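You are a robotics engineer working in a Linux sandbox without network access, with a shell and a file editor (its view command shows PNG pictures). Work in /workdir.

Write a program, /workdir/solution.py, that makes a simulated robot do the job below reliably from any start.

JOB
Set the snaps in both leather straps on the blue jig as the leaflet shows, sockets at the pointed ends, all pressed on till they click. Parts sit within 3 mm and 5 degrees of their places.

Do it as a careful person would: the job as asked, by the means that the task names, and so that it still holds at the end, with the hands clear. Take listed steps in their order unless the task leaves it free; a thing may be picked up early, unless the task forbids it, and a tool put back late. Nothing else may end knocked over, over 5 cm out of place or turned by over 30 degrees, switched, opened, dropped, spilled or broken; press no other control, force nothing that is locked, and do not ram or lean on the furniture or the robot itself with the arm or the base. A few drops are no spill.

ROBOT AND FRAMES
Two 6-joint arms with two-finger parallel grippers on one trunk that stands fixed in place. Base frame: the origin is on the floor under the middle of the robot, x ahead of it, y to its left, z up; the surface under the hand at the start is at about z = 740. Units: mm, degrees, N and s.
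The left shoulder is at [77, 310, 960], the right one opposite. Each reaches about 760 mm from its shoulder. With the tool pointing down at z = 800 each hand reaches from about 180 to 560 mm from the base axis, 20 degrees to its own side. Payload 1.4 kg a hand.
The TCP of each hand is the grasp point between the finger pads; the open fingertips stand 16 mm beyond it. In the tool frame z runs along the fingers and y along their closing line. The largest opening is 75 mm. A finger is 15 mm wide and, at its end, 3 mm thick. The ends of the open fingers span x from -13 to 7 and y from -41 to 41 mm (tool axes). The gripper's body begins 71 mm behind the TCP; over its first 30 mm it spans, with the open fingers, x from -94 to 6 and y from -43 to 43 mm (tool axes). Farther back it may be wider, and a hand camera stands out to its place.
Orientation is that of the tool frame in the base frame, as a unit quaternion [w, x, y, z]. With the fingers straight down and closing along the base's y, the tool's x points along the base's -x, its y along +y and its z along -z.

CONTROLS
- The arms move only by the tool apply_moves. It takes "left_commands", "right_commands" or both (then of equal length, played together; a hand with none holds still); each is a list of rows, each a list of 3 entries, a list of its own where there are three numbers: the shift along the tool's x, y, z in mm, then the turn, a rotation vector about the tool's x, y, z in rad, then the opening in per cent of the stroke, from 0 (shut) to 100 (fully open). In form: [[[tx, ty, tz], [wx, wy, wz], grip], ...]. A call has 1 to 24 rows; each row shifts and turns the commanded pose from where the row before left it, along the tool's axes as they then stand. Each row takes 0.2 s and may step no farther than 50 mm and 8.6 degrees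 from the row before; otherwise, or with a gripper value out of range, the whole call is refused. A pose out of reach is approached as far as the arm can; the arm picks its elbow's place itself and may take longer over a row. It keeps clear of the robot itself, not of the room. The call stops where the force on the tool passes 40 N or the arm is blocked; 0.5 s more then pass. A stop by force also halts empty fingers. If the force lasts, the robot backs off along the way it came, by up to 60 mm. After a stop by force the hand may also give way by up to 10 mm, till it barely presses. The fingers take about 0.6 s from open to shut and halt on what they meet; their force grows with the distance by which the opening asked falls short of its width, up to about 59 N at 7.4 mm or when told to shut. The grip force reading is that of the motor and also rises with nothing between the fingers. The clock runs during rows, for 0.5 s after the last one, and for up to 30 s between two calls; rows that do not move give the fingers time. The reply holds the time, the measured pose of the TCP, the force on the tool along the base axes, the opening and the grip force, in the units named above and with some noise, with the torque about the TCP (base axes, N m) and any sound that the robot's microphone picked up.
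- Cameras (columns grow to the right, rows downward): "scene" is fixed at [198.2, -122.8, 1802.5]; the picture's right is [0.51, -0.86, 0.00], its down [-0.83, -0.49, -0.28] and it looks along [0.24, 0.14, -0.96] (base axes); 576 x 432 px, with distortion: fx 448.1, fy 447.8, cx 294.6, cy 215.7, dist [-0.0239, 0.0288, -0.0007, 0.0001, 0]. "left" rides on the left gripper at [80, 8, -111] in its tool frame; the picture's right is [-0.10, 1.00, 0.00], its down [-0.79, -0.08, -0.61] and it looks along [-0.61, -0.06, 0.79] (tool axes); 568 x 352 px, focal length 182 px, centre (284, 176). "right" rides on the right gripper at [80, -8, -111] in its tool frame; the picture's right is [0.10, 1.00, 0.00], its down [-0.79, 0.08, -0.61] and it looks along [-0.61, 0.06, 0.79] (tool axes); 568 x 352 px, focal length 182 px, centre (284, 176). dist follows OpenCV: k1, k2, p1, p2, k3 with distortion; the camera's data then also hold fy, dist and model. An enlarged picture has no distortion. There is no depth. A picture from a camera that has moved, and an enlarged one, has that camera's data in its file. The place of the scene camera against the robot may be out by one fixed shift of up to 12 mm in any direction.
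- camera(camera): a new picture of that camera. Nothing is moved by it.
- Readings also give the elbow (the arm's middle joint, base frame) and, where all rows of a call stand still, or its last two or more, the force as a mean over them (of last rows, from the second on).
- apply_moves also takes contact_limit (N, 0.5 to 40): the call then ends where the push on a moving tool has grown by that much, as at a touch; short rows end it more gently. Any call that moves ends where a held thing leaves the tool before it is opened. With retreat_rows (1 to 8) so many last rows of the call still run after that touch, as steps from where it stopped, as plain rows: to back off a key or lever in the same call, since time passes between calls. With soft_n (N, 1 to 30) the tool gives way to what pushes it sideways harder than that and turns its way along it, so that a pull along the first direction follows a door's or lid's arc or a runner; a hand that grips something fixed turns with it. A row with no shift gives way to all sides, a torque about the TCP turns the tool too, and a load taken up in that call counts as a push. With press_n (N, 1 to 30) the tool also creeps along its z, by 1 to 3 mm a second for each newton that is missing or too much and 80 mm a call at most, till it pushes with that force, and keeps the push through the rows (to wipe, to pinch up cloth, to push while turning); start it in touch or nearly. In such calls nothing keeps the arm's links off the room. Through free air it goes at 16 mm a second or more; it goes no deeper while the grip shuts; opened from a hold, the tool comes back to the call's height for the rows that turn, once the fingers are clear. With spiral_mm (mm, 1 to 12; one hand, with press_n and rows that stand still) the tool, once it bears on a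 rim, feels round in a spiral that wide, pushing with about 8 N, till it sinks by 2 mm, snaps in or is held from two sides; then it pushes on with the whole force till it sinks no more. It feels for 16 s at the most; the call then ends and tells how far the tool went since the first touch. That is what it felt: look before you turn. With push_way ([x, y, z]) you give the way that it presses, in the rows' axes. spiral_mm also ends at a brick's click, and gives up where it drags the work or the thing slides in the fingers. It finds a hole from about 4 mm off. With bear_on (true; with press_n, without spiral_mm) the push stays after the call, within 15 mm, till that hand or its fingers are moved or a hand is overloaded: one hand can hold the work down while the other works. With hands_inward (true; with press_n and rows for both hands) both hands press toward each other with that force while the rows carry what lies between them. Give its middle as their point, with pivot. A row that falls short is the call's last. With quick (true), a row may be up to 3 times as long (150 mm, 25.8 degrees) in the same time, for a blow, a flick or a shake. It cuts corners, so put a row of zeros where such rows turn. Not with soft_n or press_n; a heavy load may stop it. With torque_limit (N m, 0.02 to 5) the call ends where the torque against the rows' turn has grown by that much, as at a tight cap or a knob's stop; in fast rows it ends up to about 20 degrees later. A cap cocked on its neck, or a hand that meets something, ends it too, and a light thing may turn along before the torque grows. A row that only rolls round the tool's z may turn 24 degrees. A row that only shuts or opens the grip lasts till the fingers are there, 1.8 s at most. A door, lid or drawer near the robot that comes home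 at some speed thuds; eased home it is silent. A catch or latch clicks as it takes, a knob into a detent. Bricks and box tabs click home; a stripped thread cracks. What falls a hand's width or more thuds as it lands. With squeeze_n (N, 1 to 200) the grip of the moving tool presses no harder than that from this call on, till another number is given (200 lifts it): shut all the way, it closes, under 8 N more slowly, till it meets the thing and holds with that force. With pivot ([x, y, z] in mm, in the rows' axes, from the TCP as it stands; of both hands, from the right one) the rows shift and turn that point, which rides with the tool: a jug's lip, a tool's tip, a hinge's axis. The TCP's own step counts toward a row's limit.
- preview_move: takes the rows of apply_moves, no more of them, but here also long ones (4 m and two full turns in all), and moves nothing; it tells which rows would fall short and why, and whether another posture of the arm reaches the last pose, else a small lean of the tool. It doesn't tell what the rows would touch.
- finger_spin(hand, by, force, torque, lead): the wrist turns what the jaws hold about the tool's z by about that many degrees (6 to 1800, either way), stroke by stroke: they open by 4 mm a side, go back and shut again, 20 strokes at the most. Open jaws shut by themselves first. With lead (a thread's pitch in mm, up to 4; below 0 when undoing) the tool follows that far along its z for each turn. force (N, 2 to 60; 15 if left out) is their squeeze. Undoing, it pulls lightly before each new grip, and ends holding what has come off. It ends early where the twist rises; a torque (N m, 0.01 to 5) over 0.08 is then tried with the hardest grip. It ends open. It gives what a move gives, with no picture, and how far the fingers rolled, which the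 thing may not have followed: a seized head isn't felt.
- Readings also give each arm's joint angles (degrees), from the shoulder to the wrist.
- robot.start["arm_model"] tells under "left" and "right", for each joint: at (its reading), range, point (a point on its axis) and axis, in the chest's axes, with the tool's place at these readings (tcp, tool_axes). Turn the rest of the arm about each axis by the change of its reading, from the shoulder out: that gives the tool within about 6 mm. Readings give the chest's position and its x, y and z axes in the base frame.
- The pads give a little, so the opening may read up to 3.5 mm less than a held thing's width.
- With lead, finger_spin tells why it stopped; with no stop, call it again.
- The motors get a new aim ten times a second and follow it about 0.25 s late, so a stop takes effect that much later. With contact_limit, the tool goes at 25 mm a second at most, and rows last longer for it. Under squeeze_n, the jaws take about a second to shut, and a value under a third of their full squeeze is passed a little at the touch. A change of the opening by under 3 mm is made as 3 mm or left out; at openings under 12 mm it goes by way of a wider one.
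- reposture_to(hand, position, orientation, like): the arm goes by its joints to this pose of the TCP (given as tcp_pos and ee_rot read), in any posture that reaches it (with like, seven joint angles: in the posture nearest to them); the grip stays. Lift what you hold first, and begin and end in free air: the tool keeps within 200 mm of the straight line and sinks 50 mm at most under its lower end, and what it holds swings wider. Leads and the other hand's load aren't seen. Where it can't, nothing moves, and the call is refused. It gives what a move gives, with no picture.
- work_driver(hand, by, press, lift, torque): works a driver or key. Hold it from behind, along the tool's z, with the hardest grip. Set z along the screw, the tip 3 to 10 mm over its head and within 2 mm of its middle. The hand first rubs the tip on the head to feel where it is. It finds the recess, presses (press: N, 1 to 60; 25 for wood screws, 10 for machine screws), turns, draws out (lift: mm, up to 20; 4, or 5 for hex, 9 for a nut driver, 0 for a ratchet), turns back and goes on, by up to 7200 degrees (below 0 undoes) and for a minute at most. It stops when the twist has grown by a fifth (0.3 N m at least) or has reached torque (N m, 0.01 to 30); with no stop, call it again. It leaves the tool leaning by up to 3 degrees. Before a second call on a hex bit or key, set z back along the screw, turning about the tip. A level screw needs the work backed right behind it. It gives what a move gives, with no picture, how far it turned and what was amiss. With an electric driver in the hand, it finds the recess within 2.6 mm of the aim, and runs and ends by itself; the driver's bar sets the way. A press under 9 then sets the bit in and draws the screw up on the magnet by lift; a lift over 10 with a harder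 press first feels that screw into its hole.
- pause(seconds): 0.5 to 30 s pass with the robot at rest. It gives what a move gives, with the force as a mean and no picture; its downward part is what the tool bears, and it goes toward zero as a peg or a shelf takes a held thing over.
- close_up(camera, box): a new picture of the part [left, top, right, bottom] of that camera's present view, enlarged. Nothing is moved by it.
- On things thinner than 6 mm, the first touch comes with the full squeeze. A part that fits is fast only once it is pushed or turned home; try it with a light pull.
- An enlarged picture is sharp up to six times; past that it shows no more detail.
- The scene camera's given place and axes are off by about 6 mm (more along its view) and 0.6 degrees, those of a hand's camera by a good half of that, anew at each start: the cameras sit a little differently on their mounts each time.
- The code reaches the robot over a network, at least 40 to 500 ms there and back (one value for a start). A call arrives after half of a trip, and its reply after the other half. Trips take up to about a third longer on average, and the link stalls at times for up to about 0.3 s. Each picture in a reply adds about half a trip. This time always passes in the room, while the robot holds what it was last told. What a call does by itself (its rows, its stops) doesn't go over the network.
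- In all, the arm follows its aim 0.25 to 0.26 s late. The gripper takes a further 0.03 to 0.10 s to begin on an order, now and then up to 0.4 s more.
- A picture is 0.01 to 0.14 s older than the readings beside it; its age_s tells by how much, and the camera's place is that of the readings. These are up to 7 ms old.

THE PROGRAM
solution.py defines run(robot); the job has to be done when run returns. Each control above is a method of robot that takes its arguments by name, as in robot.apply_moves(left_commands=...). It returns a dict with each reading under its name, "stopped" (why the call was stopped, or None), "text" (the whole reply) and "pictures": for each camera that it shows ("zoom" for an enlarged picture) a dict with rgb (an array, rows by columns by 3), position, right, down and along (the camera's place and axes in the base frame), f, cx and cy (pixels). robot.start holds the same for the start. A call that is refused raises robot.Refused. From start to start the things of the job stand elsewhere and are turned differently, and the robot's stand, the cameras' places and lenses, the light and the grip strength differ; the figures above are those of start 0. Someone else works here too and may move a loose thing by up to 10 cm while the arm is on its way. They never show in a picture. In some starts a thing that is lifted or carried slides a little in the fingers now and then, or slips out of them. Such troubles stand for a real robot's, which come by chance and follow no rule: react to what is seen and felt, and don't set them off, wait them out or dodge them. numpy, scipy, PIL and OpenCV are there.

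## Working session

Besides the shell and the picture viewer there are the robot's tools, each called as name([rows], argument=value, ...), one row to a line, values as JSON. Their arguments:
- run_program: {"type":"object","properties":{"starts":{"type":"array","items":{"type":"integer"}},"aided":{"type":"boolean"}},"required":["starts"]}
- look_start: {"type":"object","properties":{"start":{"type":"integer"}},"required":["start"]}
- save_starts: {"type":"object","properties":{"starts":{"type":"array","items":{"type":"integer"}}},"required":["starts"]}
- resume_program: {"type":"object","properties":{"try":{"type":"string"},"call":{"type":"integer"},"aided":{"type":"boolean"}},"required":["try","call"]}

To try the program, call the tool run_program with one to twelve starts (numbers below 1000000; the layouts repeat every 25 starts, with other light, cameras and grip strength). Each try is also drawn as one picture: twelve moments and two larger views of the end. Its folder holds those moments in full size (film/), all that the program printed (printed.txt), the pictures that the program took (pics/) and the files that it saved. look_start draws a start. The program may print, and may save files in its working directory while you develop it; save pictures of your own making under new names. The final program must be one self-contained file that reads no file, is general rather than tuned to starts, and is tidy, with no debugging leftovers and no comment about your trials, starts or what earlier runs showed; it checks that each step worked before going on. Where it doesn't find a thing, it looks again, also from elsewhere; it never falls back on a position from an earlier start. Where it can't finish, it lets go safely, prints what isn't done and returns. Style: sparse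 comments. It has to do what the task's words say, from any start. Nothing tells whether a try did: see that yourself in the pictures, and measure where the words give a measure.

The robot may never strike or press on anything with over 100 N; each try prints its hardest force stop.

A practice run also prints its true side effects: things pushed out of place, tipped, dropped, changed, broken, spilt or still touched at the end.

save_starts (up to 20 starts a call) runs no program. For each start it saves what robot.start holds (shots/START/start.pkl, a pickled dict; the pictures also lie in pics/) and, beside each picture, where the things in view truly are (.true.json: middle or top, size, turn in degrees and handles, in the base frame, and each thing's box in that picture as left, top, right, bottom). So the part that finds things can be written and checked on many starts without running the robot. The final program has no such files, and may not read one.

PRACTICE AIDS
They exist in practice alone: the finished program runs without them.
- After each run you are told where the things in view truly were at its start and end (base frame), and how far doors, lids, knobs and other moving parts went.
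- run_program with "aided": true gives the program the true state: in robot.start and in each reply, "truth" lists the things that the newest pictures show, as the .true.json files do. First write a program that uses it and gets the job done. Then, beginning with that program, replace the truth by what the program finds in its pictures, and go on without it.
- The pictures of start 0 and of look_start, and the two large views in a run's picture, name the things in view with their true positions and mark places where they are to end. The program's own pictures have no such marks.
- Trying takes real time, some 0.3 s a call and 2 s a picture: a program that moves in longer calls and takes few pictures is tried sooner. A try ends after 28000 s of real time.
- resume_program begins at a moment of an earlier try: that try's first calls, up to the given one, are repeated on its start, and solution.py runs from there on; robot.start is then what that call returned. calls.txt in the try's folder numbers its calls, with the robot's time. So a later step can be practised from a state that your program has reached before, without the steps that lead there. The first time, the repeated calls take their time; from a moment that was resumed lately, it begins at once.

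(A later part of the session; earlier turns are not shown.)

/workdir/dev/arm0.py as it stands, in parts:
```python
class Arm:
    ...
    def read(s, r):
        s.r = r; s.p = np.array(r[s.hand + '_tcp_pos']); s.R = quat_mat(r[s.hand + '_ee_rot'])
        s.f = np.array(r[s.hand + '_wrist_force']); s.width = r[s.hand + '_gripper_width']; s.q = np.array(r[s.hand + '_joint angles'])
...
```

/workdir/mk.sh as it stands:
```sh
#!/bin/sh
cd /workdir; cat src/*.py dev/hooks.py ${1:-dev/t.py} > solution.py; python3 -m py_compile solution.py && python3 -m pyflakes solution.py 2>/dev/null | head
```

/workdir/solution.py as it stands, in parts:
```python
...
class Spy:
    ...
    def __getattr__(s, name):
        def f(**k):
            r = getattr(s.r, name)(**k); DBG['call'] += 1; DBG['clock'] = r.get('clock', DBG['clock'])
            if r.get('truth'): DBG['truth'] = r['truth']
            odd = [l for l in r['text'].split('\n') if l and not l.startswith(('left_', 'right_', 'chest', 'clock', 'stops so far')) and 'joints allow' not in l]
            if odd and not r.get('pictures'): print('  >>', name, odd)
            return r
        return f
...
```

```bash
cd /workdir && head -8 runs/025_start3/printed.txt | cut -c1-330; sed -n 5,25p runs/025_start3/calls.txt | tr '\n' ';'
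```

```text
rest [-1.1 -0.6  3.4] [590.4 516.9 757.8] [0. 0. 0. 0. 0. 0.] None []
F 30 0.27 [-0.  10.8  5.   3.  -0.2 -0. ] True [-6.5 -2.9 27.4] [587.3 516.3 751.4] [ 0.   0.3  0.7 -0.6  0.1 -0.1] None []
  relaxed [ 2.8  0.3 -0.2] [592.  515.4 759.8] [-0.2 -0.4  0.5 -0.6  0.1 -0.1] None []
F 32 0.27 [-0.  11.6  5.4  3.8 -0.  -0. ] False [-2.4 -0.9  6.2] [592.3 516.9 757.6] [ 0.1  0.5 -1.   1.   0.   0. ] stopped in row 5 (left hand): the arm was blocked (hand on something outside); the commanded pose is now the measured one ['stops so far: 1', 'stopped in row 5 (left hand): the arm was blocked (hand on something o
  relaxed [-2.6 -0.6  2. ] [592.4 517.  758.2] [ 0.1  0.5 -1.1  1.1  0.   0. ] None ['stops so far: 1']
F 34 0.27 [-0.  12.3  5.7  3.6 -0.  -0. ] False [-1.7  0.5  6. ] [591.9 517.  757.1] [ 0.  -0.1  0.5 -0.5  0.   0. ] stopped in row 5 (left hand): the arm was blocked (hand on something outside); the commanded pose is now the measured one ['stops so far: 2', 'stopped in row 5 (left hand): the arm was blocked (hand on something o
  relaxed [-3.6 -1.6  4.2] [592.  516.8 757.8] [ 0.  -0.2  0.5 -0.4  0.   0. ] None ['stops so far: 2']
F 36 0.27 [-0.  12.9  5.9  2.8  0.   0. ] False [-0.6 -1.6  6.2] [587.8 514.5 756.9] [ 0.  -0.9  2.1 -2.   0.1  0. ] stopped in row 5 (left hand): the arm was blocked (hand on something outside); the commanded pose is now the measured one ['stops so far: 3', 'stopped in row 5 (left hand): the arm was blocked (hand on something o
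5 12.7 s apply_moves;6 16.0 s apply_moves;7 17.5 s apply_moves;8 19.2 s apply_moves;9 20.4 s apply_moves;10 22.7 s apply_moves;11 24.9 s apply_moves;12 28.2 s apply_moves;13 30.2 s apply_moves;14 31.3 s apply_moves;15 32.4 s apply_moves;16 34.8 s apply_moves;17 37.1 s apply_moves;18 39.2 s apply_moves;19 42.5 s apply_moves;20 44.6 s apply_moves;21 45.7 s apply_moves;22 46.8 s apply_moves;23 49.1 s apply_moves;24 51.5 s apply_moves;25 53.6 s apply_moves;
```

```bash
cd /workdir && python3 - <<'E'
s=open('runs/024_start3/solution.py').read()
s=s.replace("[l for l in r['text'].split('\\n') if l.startswith(('stop', 'the'))]","[l for l in r['text'].split('\\n') if not l.startswith(('left', 'right', 'chest', 'clock'))], [l for l in r['text'].split('\\n') if 'allow' in l]")
s=s.replace(", (30, .45), (34, .45), (38, .45))",")")
open('solution.py','w').write(s)
E
grep -rh "joints allow" runs/*/log.txt runs/*/printed.txt | cut -c1-250 | sed 's/[0-9.]\+/N/g' | sort | uniq -c | sort -rn | head -5
```

```text
      2 left joints allow a turn about the tool's z of: [N, -N]
      2 ['clock: N', "left joints allow a turn about the tool's z of: [N, -N]", 'stops so far: N', 'stopped in row N (left hand): the arm was blocked (hand on something outside); the commanded pose is now the measured one']
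      1 chest axes: [[N, N, N], [N, N, N], [N, N, N]] [] ['stopped', 'text', 'clock', 'left_tcp_pos', 'left_ee_rot', 'left_wrist_force', 'left_torque', 'left_gripper_width', 'left_grip_force', 'left_joint angles', 'left_elbow', 'right_tcp_p
      1 ['clock: N', 'left hand out of reach, approached as far as the arm can: row N (row N: joint N at its end (N is at the shoulder); short by N mm and N degrees)', "left joints allow a turn about the tool's z of: [N, -N]"]
```

run_program(starts=[3], aided=true)

```text
start 3: the program ran to its end; ended at 29 s after 15 calls; force stops 0; side effects: none; picture: runs/026_start3/film.png
truly, at the start (base frame, mm): snap jig middle [439.0, 5.0, 751.0], turned -17.0 degrees; brass snap cap middle [497.0, 354.0, 767.0], turned -108.0 degrees; brass snap cap middle [482.0, 306.0, 767.0], turned -108.0 degrees; brass snap cap middle [466.0, 259.0, 767.0], turned -108.0 degrees; brass snap cap middle [451.0, 211.0, 767.0], turned -108.0 degrees; brown leather strap middle [626.0, 4.0, 756.0], turned -90.0 degrees; nickel snap cap middle [474.0, -146.0, 767.0], turned -85.0 degrees; nickel snap cap middle [479.0, -196.0, 767.0], turned -85.0 degrees; nickel snap cap middle [483.0, -245.0, 767.0], turned -85.0 degrees; nickel snap cap middle [487.0, -295.0, 767.0], turned -85.0 degrees; black leather strap middle [690.0, 4.0, 756.0], turned -90.0 degrees; brass snap socket middle [516.0, 243.0, 763.0], turned -108.0 degrees; brass snap socket middle [547.0, 338.0, 763.0], turned -108.0 degrees; brass snap stud middle [501.0, 195.0, 764.0], turned -108.0 degrees; brass snap stud middle [531.0, 290.0, 764.0], turned -108.0 degrees; nickel snap socket middle [535.0, -241.0, 763.0], turned -85.0 degrees
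truly, at the end (base frame, mm): snap jig middle [439.0, 5.0, 751.0], turned -17.0 degrees; brass snap cap middle [497.0, 354.0, 767.0], turned -108.0 degrees; brass snap cap middle [482.0, 306.0, 767.0], turned -108.0 degrees; brass snap cap middle [466.0, 259.0, 767.0], turned -108.0 degrees; brass snap cap middle [451.0, 211.0, 767.0], turned -108.0 degrees; brown leather strap middle [626.0, 4.0, 756.0], turned -90.0 degrees; nickel snap cap middle [474.0, -146.0, 767.0], turned -85.0 degrees; nickel snap cap middle [479.0, -196.0, 767.0], turned -85.0 degrees; nickel snap cap middle [483.0, -245.0, 767.0], turned -85.0 degrees; nickel snap cap middle [487.0, -295.0, 767.0], turned -85.0 degrees; black leather strap middle [690.0, 4.0, 756.0], turned -90.0 degrees; brass snap socket middle [516.0, 243.0, 763.0], turned -108.0 degrees; brass snap socket middle [547.0, 338.0, 763.0], turned -108.0 degrees; brass snap stud middle [501.0, 195.0, 764.0], turned -108.0 degrees; brass snap stud middle [531.0, 290.0, 764.0], turned -108.0 degrees; nickel snap socket middle [535.0, -241.0, 763.0], turned -85.0 degrees
rest [-1.1 -0.6  3.4] [590.4 516.9 757.8] [0. 0. 0. 0. 0. 0.] None [] ["left joints allow a turn about the tool's z of: [120.0, -120.0]"]
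F 15 0.27 [-0.   5.4  2.5  1.5 -0.1 -0. ] True [-5.9 -3.  13.8] [589.3 516.  755.1] [-0.1  0.4 -0.2  0.2  0.1 -0.1] None [] ["left joints allow a turn about the tool's z of: [120.0, -120.0]"]
F 22 0.27 [-0.   7.9  3.7  2.2 -0.1 -0. ] True [-4.1 -2.1 19.3] [588.2 516.9 753.7] [ 0.   0.5 -0.2  0.2  0.1 -0.1] None [] ["left joints allow a turn about the tool's z of: [120.0, -120.0]"]
F 26 0.27 [-0.   9.3  4.3  2.6 -0.2 -0. ] True [-4.5 -1.4 26. ] [587.8 517.  752.8] [ 0.1  0.4  0.2 -0.2  0.1 -0.1] None [] ["left joints allow a turn about the tool's z of: [120.0, -120.0]"]
F 28 0.27 [-0.  10.1  4.7  2.8 -0.2 -0. ] True [-5.2 -2.4 26. ] [587.3 516.5 751.7] [ 0.   0.3  0.6 -0.5  0.1 -0.1] None [] ["left joints allow a turn about the tool's z of: [120.0, -120.0]"]
F 30 0.27 [-0.  10.8  5.   3.  -0.2 -0. ] True [-6.6 -2.7 28.1] [586.5 516.5 748.9] [ 0.1  0.9  0.1 -0.1  0.1 -0.1] None [] ["left joints allow a turn about the tool's z of: [120.0, -120.0]"]
F 32 0.27 [-0.  11.5  5.3  3.2 -0.2 -0. ] True [-3.6 -1.7  2.6] [589.9 517.5 757.4] [ 0.   0.1 -0.2  0.1  0.   0. ] None [] ["left joints allow a turn about the tool's z of: [120.0, -120.0]"]
F 35 0.27 [-0.  12.6  5.8  3.5 -0.2 -0. ] True [-4.  -1.   5.9] [589.9 517.7 757. ] [ 0.   0.6 -1.2  1.1  0.1 -0.1] None [] ["left joints allow a turn about the tool's z of: [120.0, -120.0]"]
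```

```bash
cd /workdir && sed -n '/==== 8/,$p' runs/022_start9/log.txt | grep -v "aside" | sed -n '22,105p' | cut -c1-150
```

```text
[424]    reg l brown strap track True 0.94/0.97 [ 0.19  0.44 -0.97  0.15 -0.26  0.04]
[424]    settle 3 0 [-0.83 -0.53 -2.15] room 15
[425]    settle 1.5 1 [ 0.03  1.42 -0.48] room 15
[426]    reg l brown strap track True 0.85/0.92 [ 0.47  0.53 -0.5  -0.01 -0.15  0.07]
[426]    settle 1.5 0 [-1.19  1.09 -0.27] room 15
[428]    reg l brown strap track True 0.91/0.96 [ 0.71  0.75  0.15 -0.03 -0.08  0.09]
[428] edge at [-0.48 -0.13  0.74] [ 0.24 -0.27  0.11]
[430]    reg l brown strap track True 0.95/0.97 [ 0.25  0.01 -0.01 -0.02 -0.05 -0.04]
[432] edge grip 30.8 True [ 0.14  0.02 -0.07] [ 0.03 -0.03  0.03]
[435]    reg l jig seek True 0.77/0.92 [-1.32 -0.8   0.62  0.17  0.12 -0.06]
[435]    held True [ 0.05  0.05 -0.04] [ 0.01 -0.05  0.04] off [ 4.91 -6.36 62.39] [-0.21  0.21 -0.66]
[439]    settle 2 4 [-0.47  0.6   0.9 ] room 18
[440]    reg l jig track True 0.70/0.75 [-0.46 -0.62  0.08  0.09 -0.09 -0.05]
[440]    settle 2 0 [-1.4  -1.4   0.91] room 17
[440]    held True [ 0.01 -0.01 -0.02] [ 0.    0.05 -0.01] off [ 1.44 -1.38 29.  ] [-0.15  0.28 -0.08]
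[442]    settle 0.55 2 [-0.49 -0.1  -0.27] room 20
[443]    reg l jig track True 0.64/0.74 [-0.07  0.62  0.1  -0.03 -0.02  0.02]
[460]    settle 0.55 17 [-0.1   0.04  0.23] room 20
[461]    reg l jig track True 0.63/0.74 [ 0.64  1.16 -0.17  0.12 -0.11  0.11]
[461]    settle 0.55 0 [ 0.3  -0.26  0.11] room 20
[461]    held True [ 0.   -0.01 -0.1 ] [0.07 0.14 0.01] off [ 1.17  2.47 15.65] [1.38 0.39 0.01]
[467]    settle 0.55 6 [ 0.15  0.03 -0.07] room 20
[470]    reg l jig track True 0.73/0.79 [ 0.22 -0.29  0.4  -0.07 -0.04  0.06]
[470]    held True [ 0.04  0.03 -0.03] [0.   0.14 0.03] off [ 2.06  0.21 10.27] [0.86 0.08 0.17]
[470] SETBACK the brown strap has missed its posts
[473]    reg l jig seek True 0.65/0.83 0.26/0.75 0.29/0.57 0.22/0.60 0.20/0.50 [-1.16 -0.43 -0.64  0.14  0.04 -0.03]
[473]    held True [-0.02 -0.01  0.04] [-0.01 -0.07 -0.01] off [ 0.58 -4.02 47.23] [-0.59  0.58  0.12]
[475]    settle 2 2 [-0.06 -0.37 -0.65] room 17
[476]    reg l jig track True 0.70/0.75 [ 0.31 -0.15  0.22  0.08 -0.03 -0.1 ]
[476]    settle 2 0 [-0.32 -1.85 -0.2 ] room 17
[476]    held True [-0.01 -0.    0.02] [-0.05  0.02 -0.  ] off [ 1.85 -0.28 27.92] [0.24 0.04 0.09]
[481]    settle 0.55 5 [-0.47  0.18  0.06] room 20
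[482]    reg l jig track True 0.62/0.74 [ 0.34  0.36 -0.18 -0.05 -0.07  0.1 ]
[484]    settle 0.55 2 [-0.34  0.52 -1.51] room 20
[485]    reg l jig track True 0.70/0.76 [-0.2   0.39  0.13  0.03 -0.01  0.02]
[494]    settle 0.55 9 [-0.4   0.17 -1.5 ] room 20
[495]    reg l jig track True 0.65/0.75 [-0.04  0.4   0.    0.03 -0.02  0.06]
[503]    settle 0.55 8 [-0.19  0.19 -0.27] room 20
[504]    reg l jig track True 0.71/0.77 [ 0.28 -0.2  -0.03  0.   -0.04  0.  ]
[512]    settle 0.55 8 [ 0.16 -0.36 -0.64] room 20
[513]    reg l jig track True 0.70/0.76 [-0.03 -0.02  0.13 -0.03 -0.02 -0.01]
[516]    settle 0.55 3 [ 0.05 -0.3  -0.6 ] room 20
[517]    reg l jig track True 0.70/0.76 [-0.2  -0.15  0.1   0.   -0.02  0.03]
[518]    settle 0.55 1 [ 0.01  0.36 -0.54] room 20
[518] SETBACK the left hand does not come to rest
[521]    reg l jig seek True 0.67/0.80 0.08/0.74 0.10/0.54 0.02/0.62 0.07/0.46 [-0.68 -0.25 -0.67  0.05 -0.01 -0.02]
[521]    held True [ 0.01  0.01 -0.06] [-0.05  0.08  0.03] off [ 0.78 -3.96 41.85] [-1.08  0.61  0.08]
[523]    settle 2 2 [-0.01  0.62 -1.11] room 17
[524]    reg l jig track True 0.68/0.74 [-0.08 -0.2   0.17  0.1  -0.05 -0.11]
[524]    settle 2 0 [-0.51 -0.82 -0.87] room 17
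[524]    held True [0.02 0.   0.01] [-0.07  0.01  0.  ] off [ 0.86 -0.49 27.24] [-0.08  0.31 -0.03]
[527]    settle 0.55 3 [ 0.33 -0.33 -0.13] room 20
[528]    reg l jig track True 0.68/0.76 [ 0.01  0.44  0.31  0.01 -0.1   0.05]
[529]    settle 0.55 1 [ 0.58 -0.11  0.87] room 20
[530]    reg l jig track True 0.69/0.75 [ 0.11 -0.04  0.06  0.02 -0.06  0.01]
[535]    settle 0.55 5 [ 0.12 -0.31 -0.69] room 20
[536]    reg l jig track True 0.69/0.75 [ 0.05  0.    0.17  0.02 -0.02  0.03]
[545]    settle 0.55 9 [0.42 0.08 1.06] room 20
[546]    reg l jig track True 0.69/0.76 [-0.34 -0.23  0.01 -0.02 -0.03 -0.01]
[548]    settle 0.55 2 [-0.7   0.36 -1.65] room 20
[549]    reg l jig track True 0.68/0.75 [-0.28 -0.44 -0.21 -0.03 -0.04 -0.01]
[560]    settle 0.55 11 [-0.07  0.03  0.01] room 19
[561]    reg l jig track True 0.64/0.75 [ 0.04  0.34  0.25 -0.03 -0.05  0.01]
[566]    settle 0.55 5 [-0.11  0.53 -0.36] room 19
[566] SETBACK the left hand does not come to rest
[569]    reg l jig seek True 0.73/0.85 [-0.69 -0.55 -0.45  0.08  0.02  0.02]
[569]    held True [ 0.01 -0.   -0.07] [-0.03  0.09  0.02] off [ 1.05 -3.45 44.88] [-0.98  0.19  0.03]
[571]    settle 2 2 [-0.16 -0.17  0.17] room 17
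[572]    reg l jig track True 0.57/0.72 [ 0.77  0.48  0.05  0.12 -0.04  0.01]
[572]    settle 2 0 [-0.04 -0.93  0.57] room 18
[572]    held True [-0.01  0.02 -0.02] [-0.01  0.03  0.02] off [ 0.92 -0.   28.65] [-0.03  0.13  0.16]
[574]    settle 0.55 2 [-0.68  0.12 -0.71] room 20
[575]    reg l jig track True 0.65/0.75 [ 0.52  1.17  0.12  0.01 -0.09  0.06]
[582]    settle 0.55 7 [ 0.46 -0.36  1.7 ] room 20
[583]    reg l jig track True 0.70/0.76 [-0.33 -0.19  0.19  0.   -0.02 -0.01]
[590]    settle 0.55 7 [ 0.23 -0.21  1.21] room 20
[591]    reg l jig track True 0.71/0.76 [-0.22 -0.11  0.09  0.01 -0.07  0.02]
[592]    settle 0.55 1 [ 0.52 -0.17 -0.08] room 20
[593]    reg l jig track True 0.70/0.76 [-0.26 -0.25  0.04 -0.02 -0.02 -0.02]
[594]    settle 0.55 1 [0.08 0.25 0.28] room 19
[595]    reg l jig track True 0.58/0.75 [-0.37 -0.25  0.05 -0.01  0.05 -0.03]
[599]    settle 0.55 4 [-0.23 -0.28  0.13] room 19
[600]    reg l jig track True 0.70/0.76 [ 0.23 -0.25  0.03  0.01 -0.03 -0.01]
[603]    settle 0.55 3 [-0.02  0.44 -0.05] room 20
```

```bash
cd /workdir && for s in 0 2 3 6 9; do echo "-- $s"; grep -h "SEEN.*cap\|====.*cap\| down\| lies" runs/022_start$s/log.txt | sed '/socket/,$d' | head -60 | awk '/====/{printf "\n"; next} {printf "%s ", $0}' | sed 's/\[[0-9]*\] *//g; s/brass cap //g; s/nickel cap //g; s/  */ /g' | head -9 | cut -c1-330; echo; done
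```

```text
-- 0

down [-0.68 0.03 0.27] SEEN left [-1.29 -0.3 0.73] lean 8 lies [-0.18 0.25 0. ] 
down [0.21 0.77 0.39] SEEN left [-0.52 0.56 0.45] lean 8 lies [ 0.16 0.54 -0. ] 
down [-0.93 0.11 2.5 ] SEEN left [-0.88 -0.16 2.8 ] lean 14 down [-0.23 0.87 1.01] SEEN left [-0.63 0.29 0.91] lean 14 lies [ 0.3 0.16 -0. ] 
down [ 0.67 -0.53 2.21] SEEN left [0.23 0.29 1.79] lean 23 lies [ 0.58 -0.07 -0. ] 
down [-0.66 -0.39 1.29] SEEN right [-0.93 -0.11 1.4 ] lean 16 lies [ 0.31 0.16 -0. ] 
down [-0.14 -0.56 0.16] SEEN right [-0.35 -0.54 0.26] lean 12 lies [-0.02 -0.53 0. ] 
down [ 0.14 -0.35 0.04] SEEN right [-0.36 -0.29 -0.04] lean 21 lies [-0.22 -0.13 0. ] 
down [-0.53 0.06 0.64] SEEN right [-0.38 -0.04 0.38] lean 28 lies [ 0.16 0.06 -0. ] down [-1.03 0.64 2.35] down [-0.84 -0.19 2.74] down [0.01 0.68 1.77] down [-0.99 0.48 2.7 ] down [1.84 1.19 8.58] down [0.72 1.16 4.42] down [-0.71 -0.61 2.73] down [-1.35 -0.97 3.94] down [0.42 0.71 6.67] 

-- 2

down [ 0.43 -0.15 -0.27] SEEN left [ 0.33 0.07 -0.32] lean 16 lies [-0.34 -0.23 0. ] 
down [ 0.6 -0.36 -0.02] SEEN left [ 0. 0.05 -0.3 ] lean 10 lies [ 0.29 -0.25 0. ] 
down [ 0.9 -0.32 -0.44] SEEN left [ 0.02 -0.08 -0.39] lean 8 lies [ 0.32 -0.19 -0. ] 
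down [ 0.81 -0.32 -0.18] SEEN left [-0.01 -0.31 -0.12] lean 8 lies [ 0.42 0.15 -0. ] 
down [ 0.73 -1.33 0.28] SEEN left [-0.24 0.59 0.43] lean 30 lies [-0.15 -0.4 0. ] 
down [-0.12 0.34 0.17] SEEN right [ 0.19 -0.06 0.14] lean 29 lies [-0.27 -0.04 0. ] 
down [-0.2 0.72 0.34] SEEN right [-0.51 -0.12 0.31] lean 16 lies [ 0.16 0.53 -0. ] 
down [ 0.47 0.24 -0.24] SEEN right [-0.26 0.07 -0.18] lean 10 lies [ 0.19 0.31 -0. ] down [0.77 0.11 1.94] 

-- 3

down [-0.17 0.72 0.67] SEEN left [-0.53 0.04 0.76] lean 8 lies [-0.16 -0.02 0. ] 
down [0.07 0.42 0.26] SEEN left [-0.35 0.01 0.7 ] lean 8 lies [0. 0.06 0. ] 
down [0.19 0.29 0.15] SEEN left [0.02 0.11 0.35] lean 16 lies [ 0.38 0.14 -0. ] 
down [-0.66 -0.94 2.01] SEEN left [-0.13 -0.5 2.08] lean 24 down [-0.17 0.99 1.35] SEEN left [-0.64 -0.15 1.35] lean 24 lies [ 0.95 -0.67 -0. ] 
down [-0.32 -1.07 0.69] SEEN right [-0.88 0.26 1.11] lean 9 lies [-0.21 -0.46 0. ] 
down [-0.76 -0.16 1.67] SEEN right [-0.72 -0.04 1.96] lean 8 lies [-0.04 -0.23 0. ] 
down [-0.58 -0.11 0.21] SEEN right [-0.53 0.04 0.21] lean 11 lies [-0.54 -0.56 0. ] 
down [-0.4 -0.55 0.62] SEEN right [-1.01 -0.23 0.68] lean 17 lies [-0.32 -0.18 0. ] 

-- 6

down [-0.18 -0.87 -0.78] SEEN left [-0.01 -0.05 -0.42] lean 11 lies [-0.3 0.29 -0. ] 
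down [-0.16 0.25 0.18] SEEN left [-0.42 0.47 -0.01] lean 13 lies [-0.06 0.62 -0. ] 
down [-0.29 0.86 1.41] SEEN left [-0.3 0.61 1.68] lean 27 lies [0.89 0.3 0. ] 
down [-0.25 0.81 2.3 ] SEEN left [-0.35 0.27 2.31] lean 32 down [-0.6 0.16 2.48] SEEN left [-0.54 0.31 2.87] lean 32 down [ 1.01 -1.02 4.32] SEEN left [ 1.61 -0.26 4.54] lean 33 down [ 0.54 -0.46 0.03] SEEN left [ 0.51 -0.02 0.08] lean 32 lies [ 0.53 -0.15 0. ] 
down [-0.76 0.1 0.59] SEEN right [-0.94 -0.17 0.62] lean 9 lies [-0.26 -0.25 -0. ] 
down [-0.24 -0.47 -0.16] SEEN right [-0.41 -0.5 0.26] lean 9 lies [-0.14 -0.59 -0. ] 
down [ 0.35 0.14 -0.51] SEEN right [ 0.12 -0.63 -0.46] lean 22 lies [-0.03 -0.72 0. ] 
down [ 0.25 -0.05 1.81] SEEN right [-0.27 -0.76 1.82] lean 28 lies [ 0.19 -0.7 0. ] 

-- 9

down [ 0.82 -0.75 0.15] SEEN left [ 0.01 -0.77 0.02] lean 15 lies [ 0.71 -0.19 0. ] 
down [-0.79 -0.22 0.18] SEEN left [-0. -0.06 0.52] lean 21 lies [-0.66 0.01 0. ] 
down [ 0.4 -0.14 0.48] SEEN left [ 0.96 -0.21 0.8 ] lean 26 lies [ 0.2 0.42 -0. ] 
down [-1.32 0.26 -0.88] SEEN left [-0.01 0.06 -0.11] lean 29 lies [-0.25 -0.21 0. ] 
down [ 0.35 -0.88 0.78] SEEN right [-1.15 0.6 0.72] lean 31 lies [-0.42 -0.34 0. ] 
down [0.28 0.66 3.02] SEEN right [-0.47 -0.14 2.44] lean 26 down [ 0.83 -0.77 1.22] SEEN right [-1.05 0.48 1.26] lean 26 lies [-0.84 0.27 0. ] 
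down [0.26 0.52 0.65] SEEN right [-0.1 0.69 0.13] lean 18 lies [-0.41 -0.01 0. ] 
down [ 1.29 -0.14 1.25] SEEN right [-1.79 -1.08 0.98] lean 13 lies [ 1.06 -0.09 0. ] 
```

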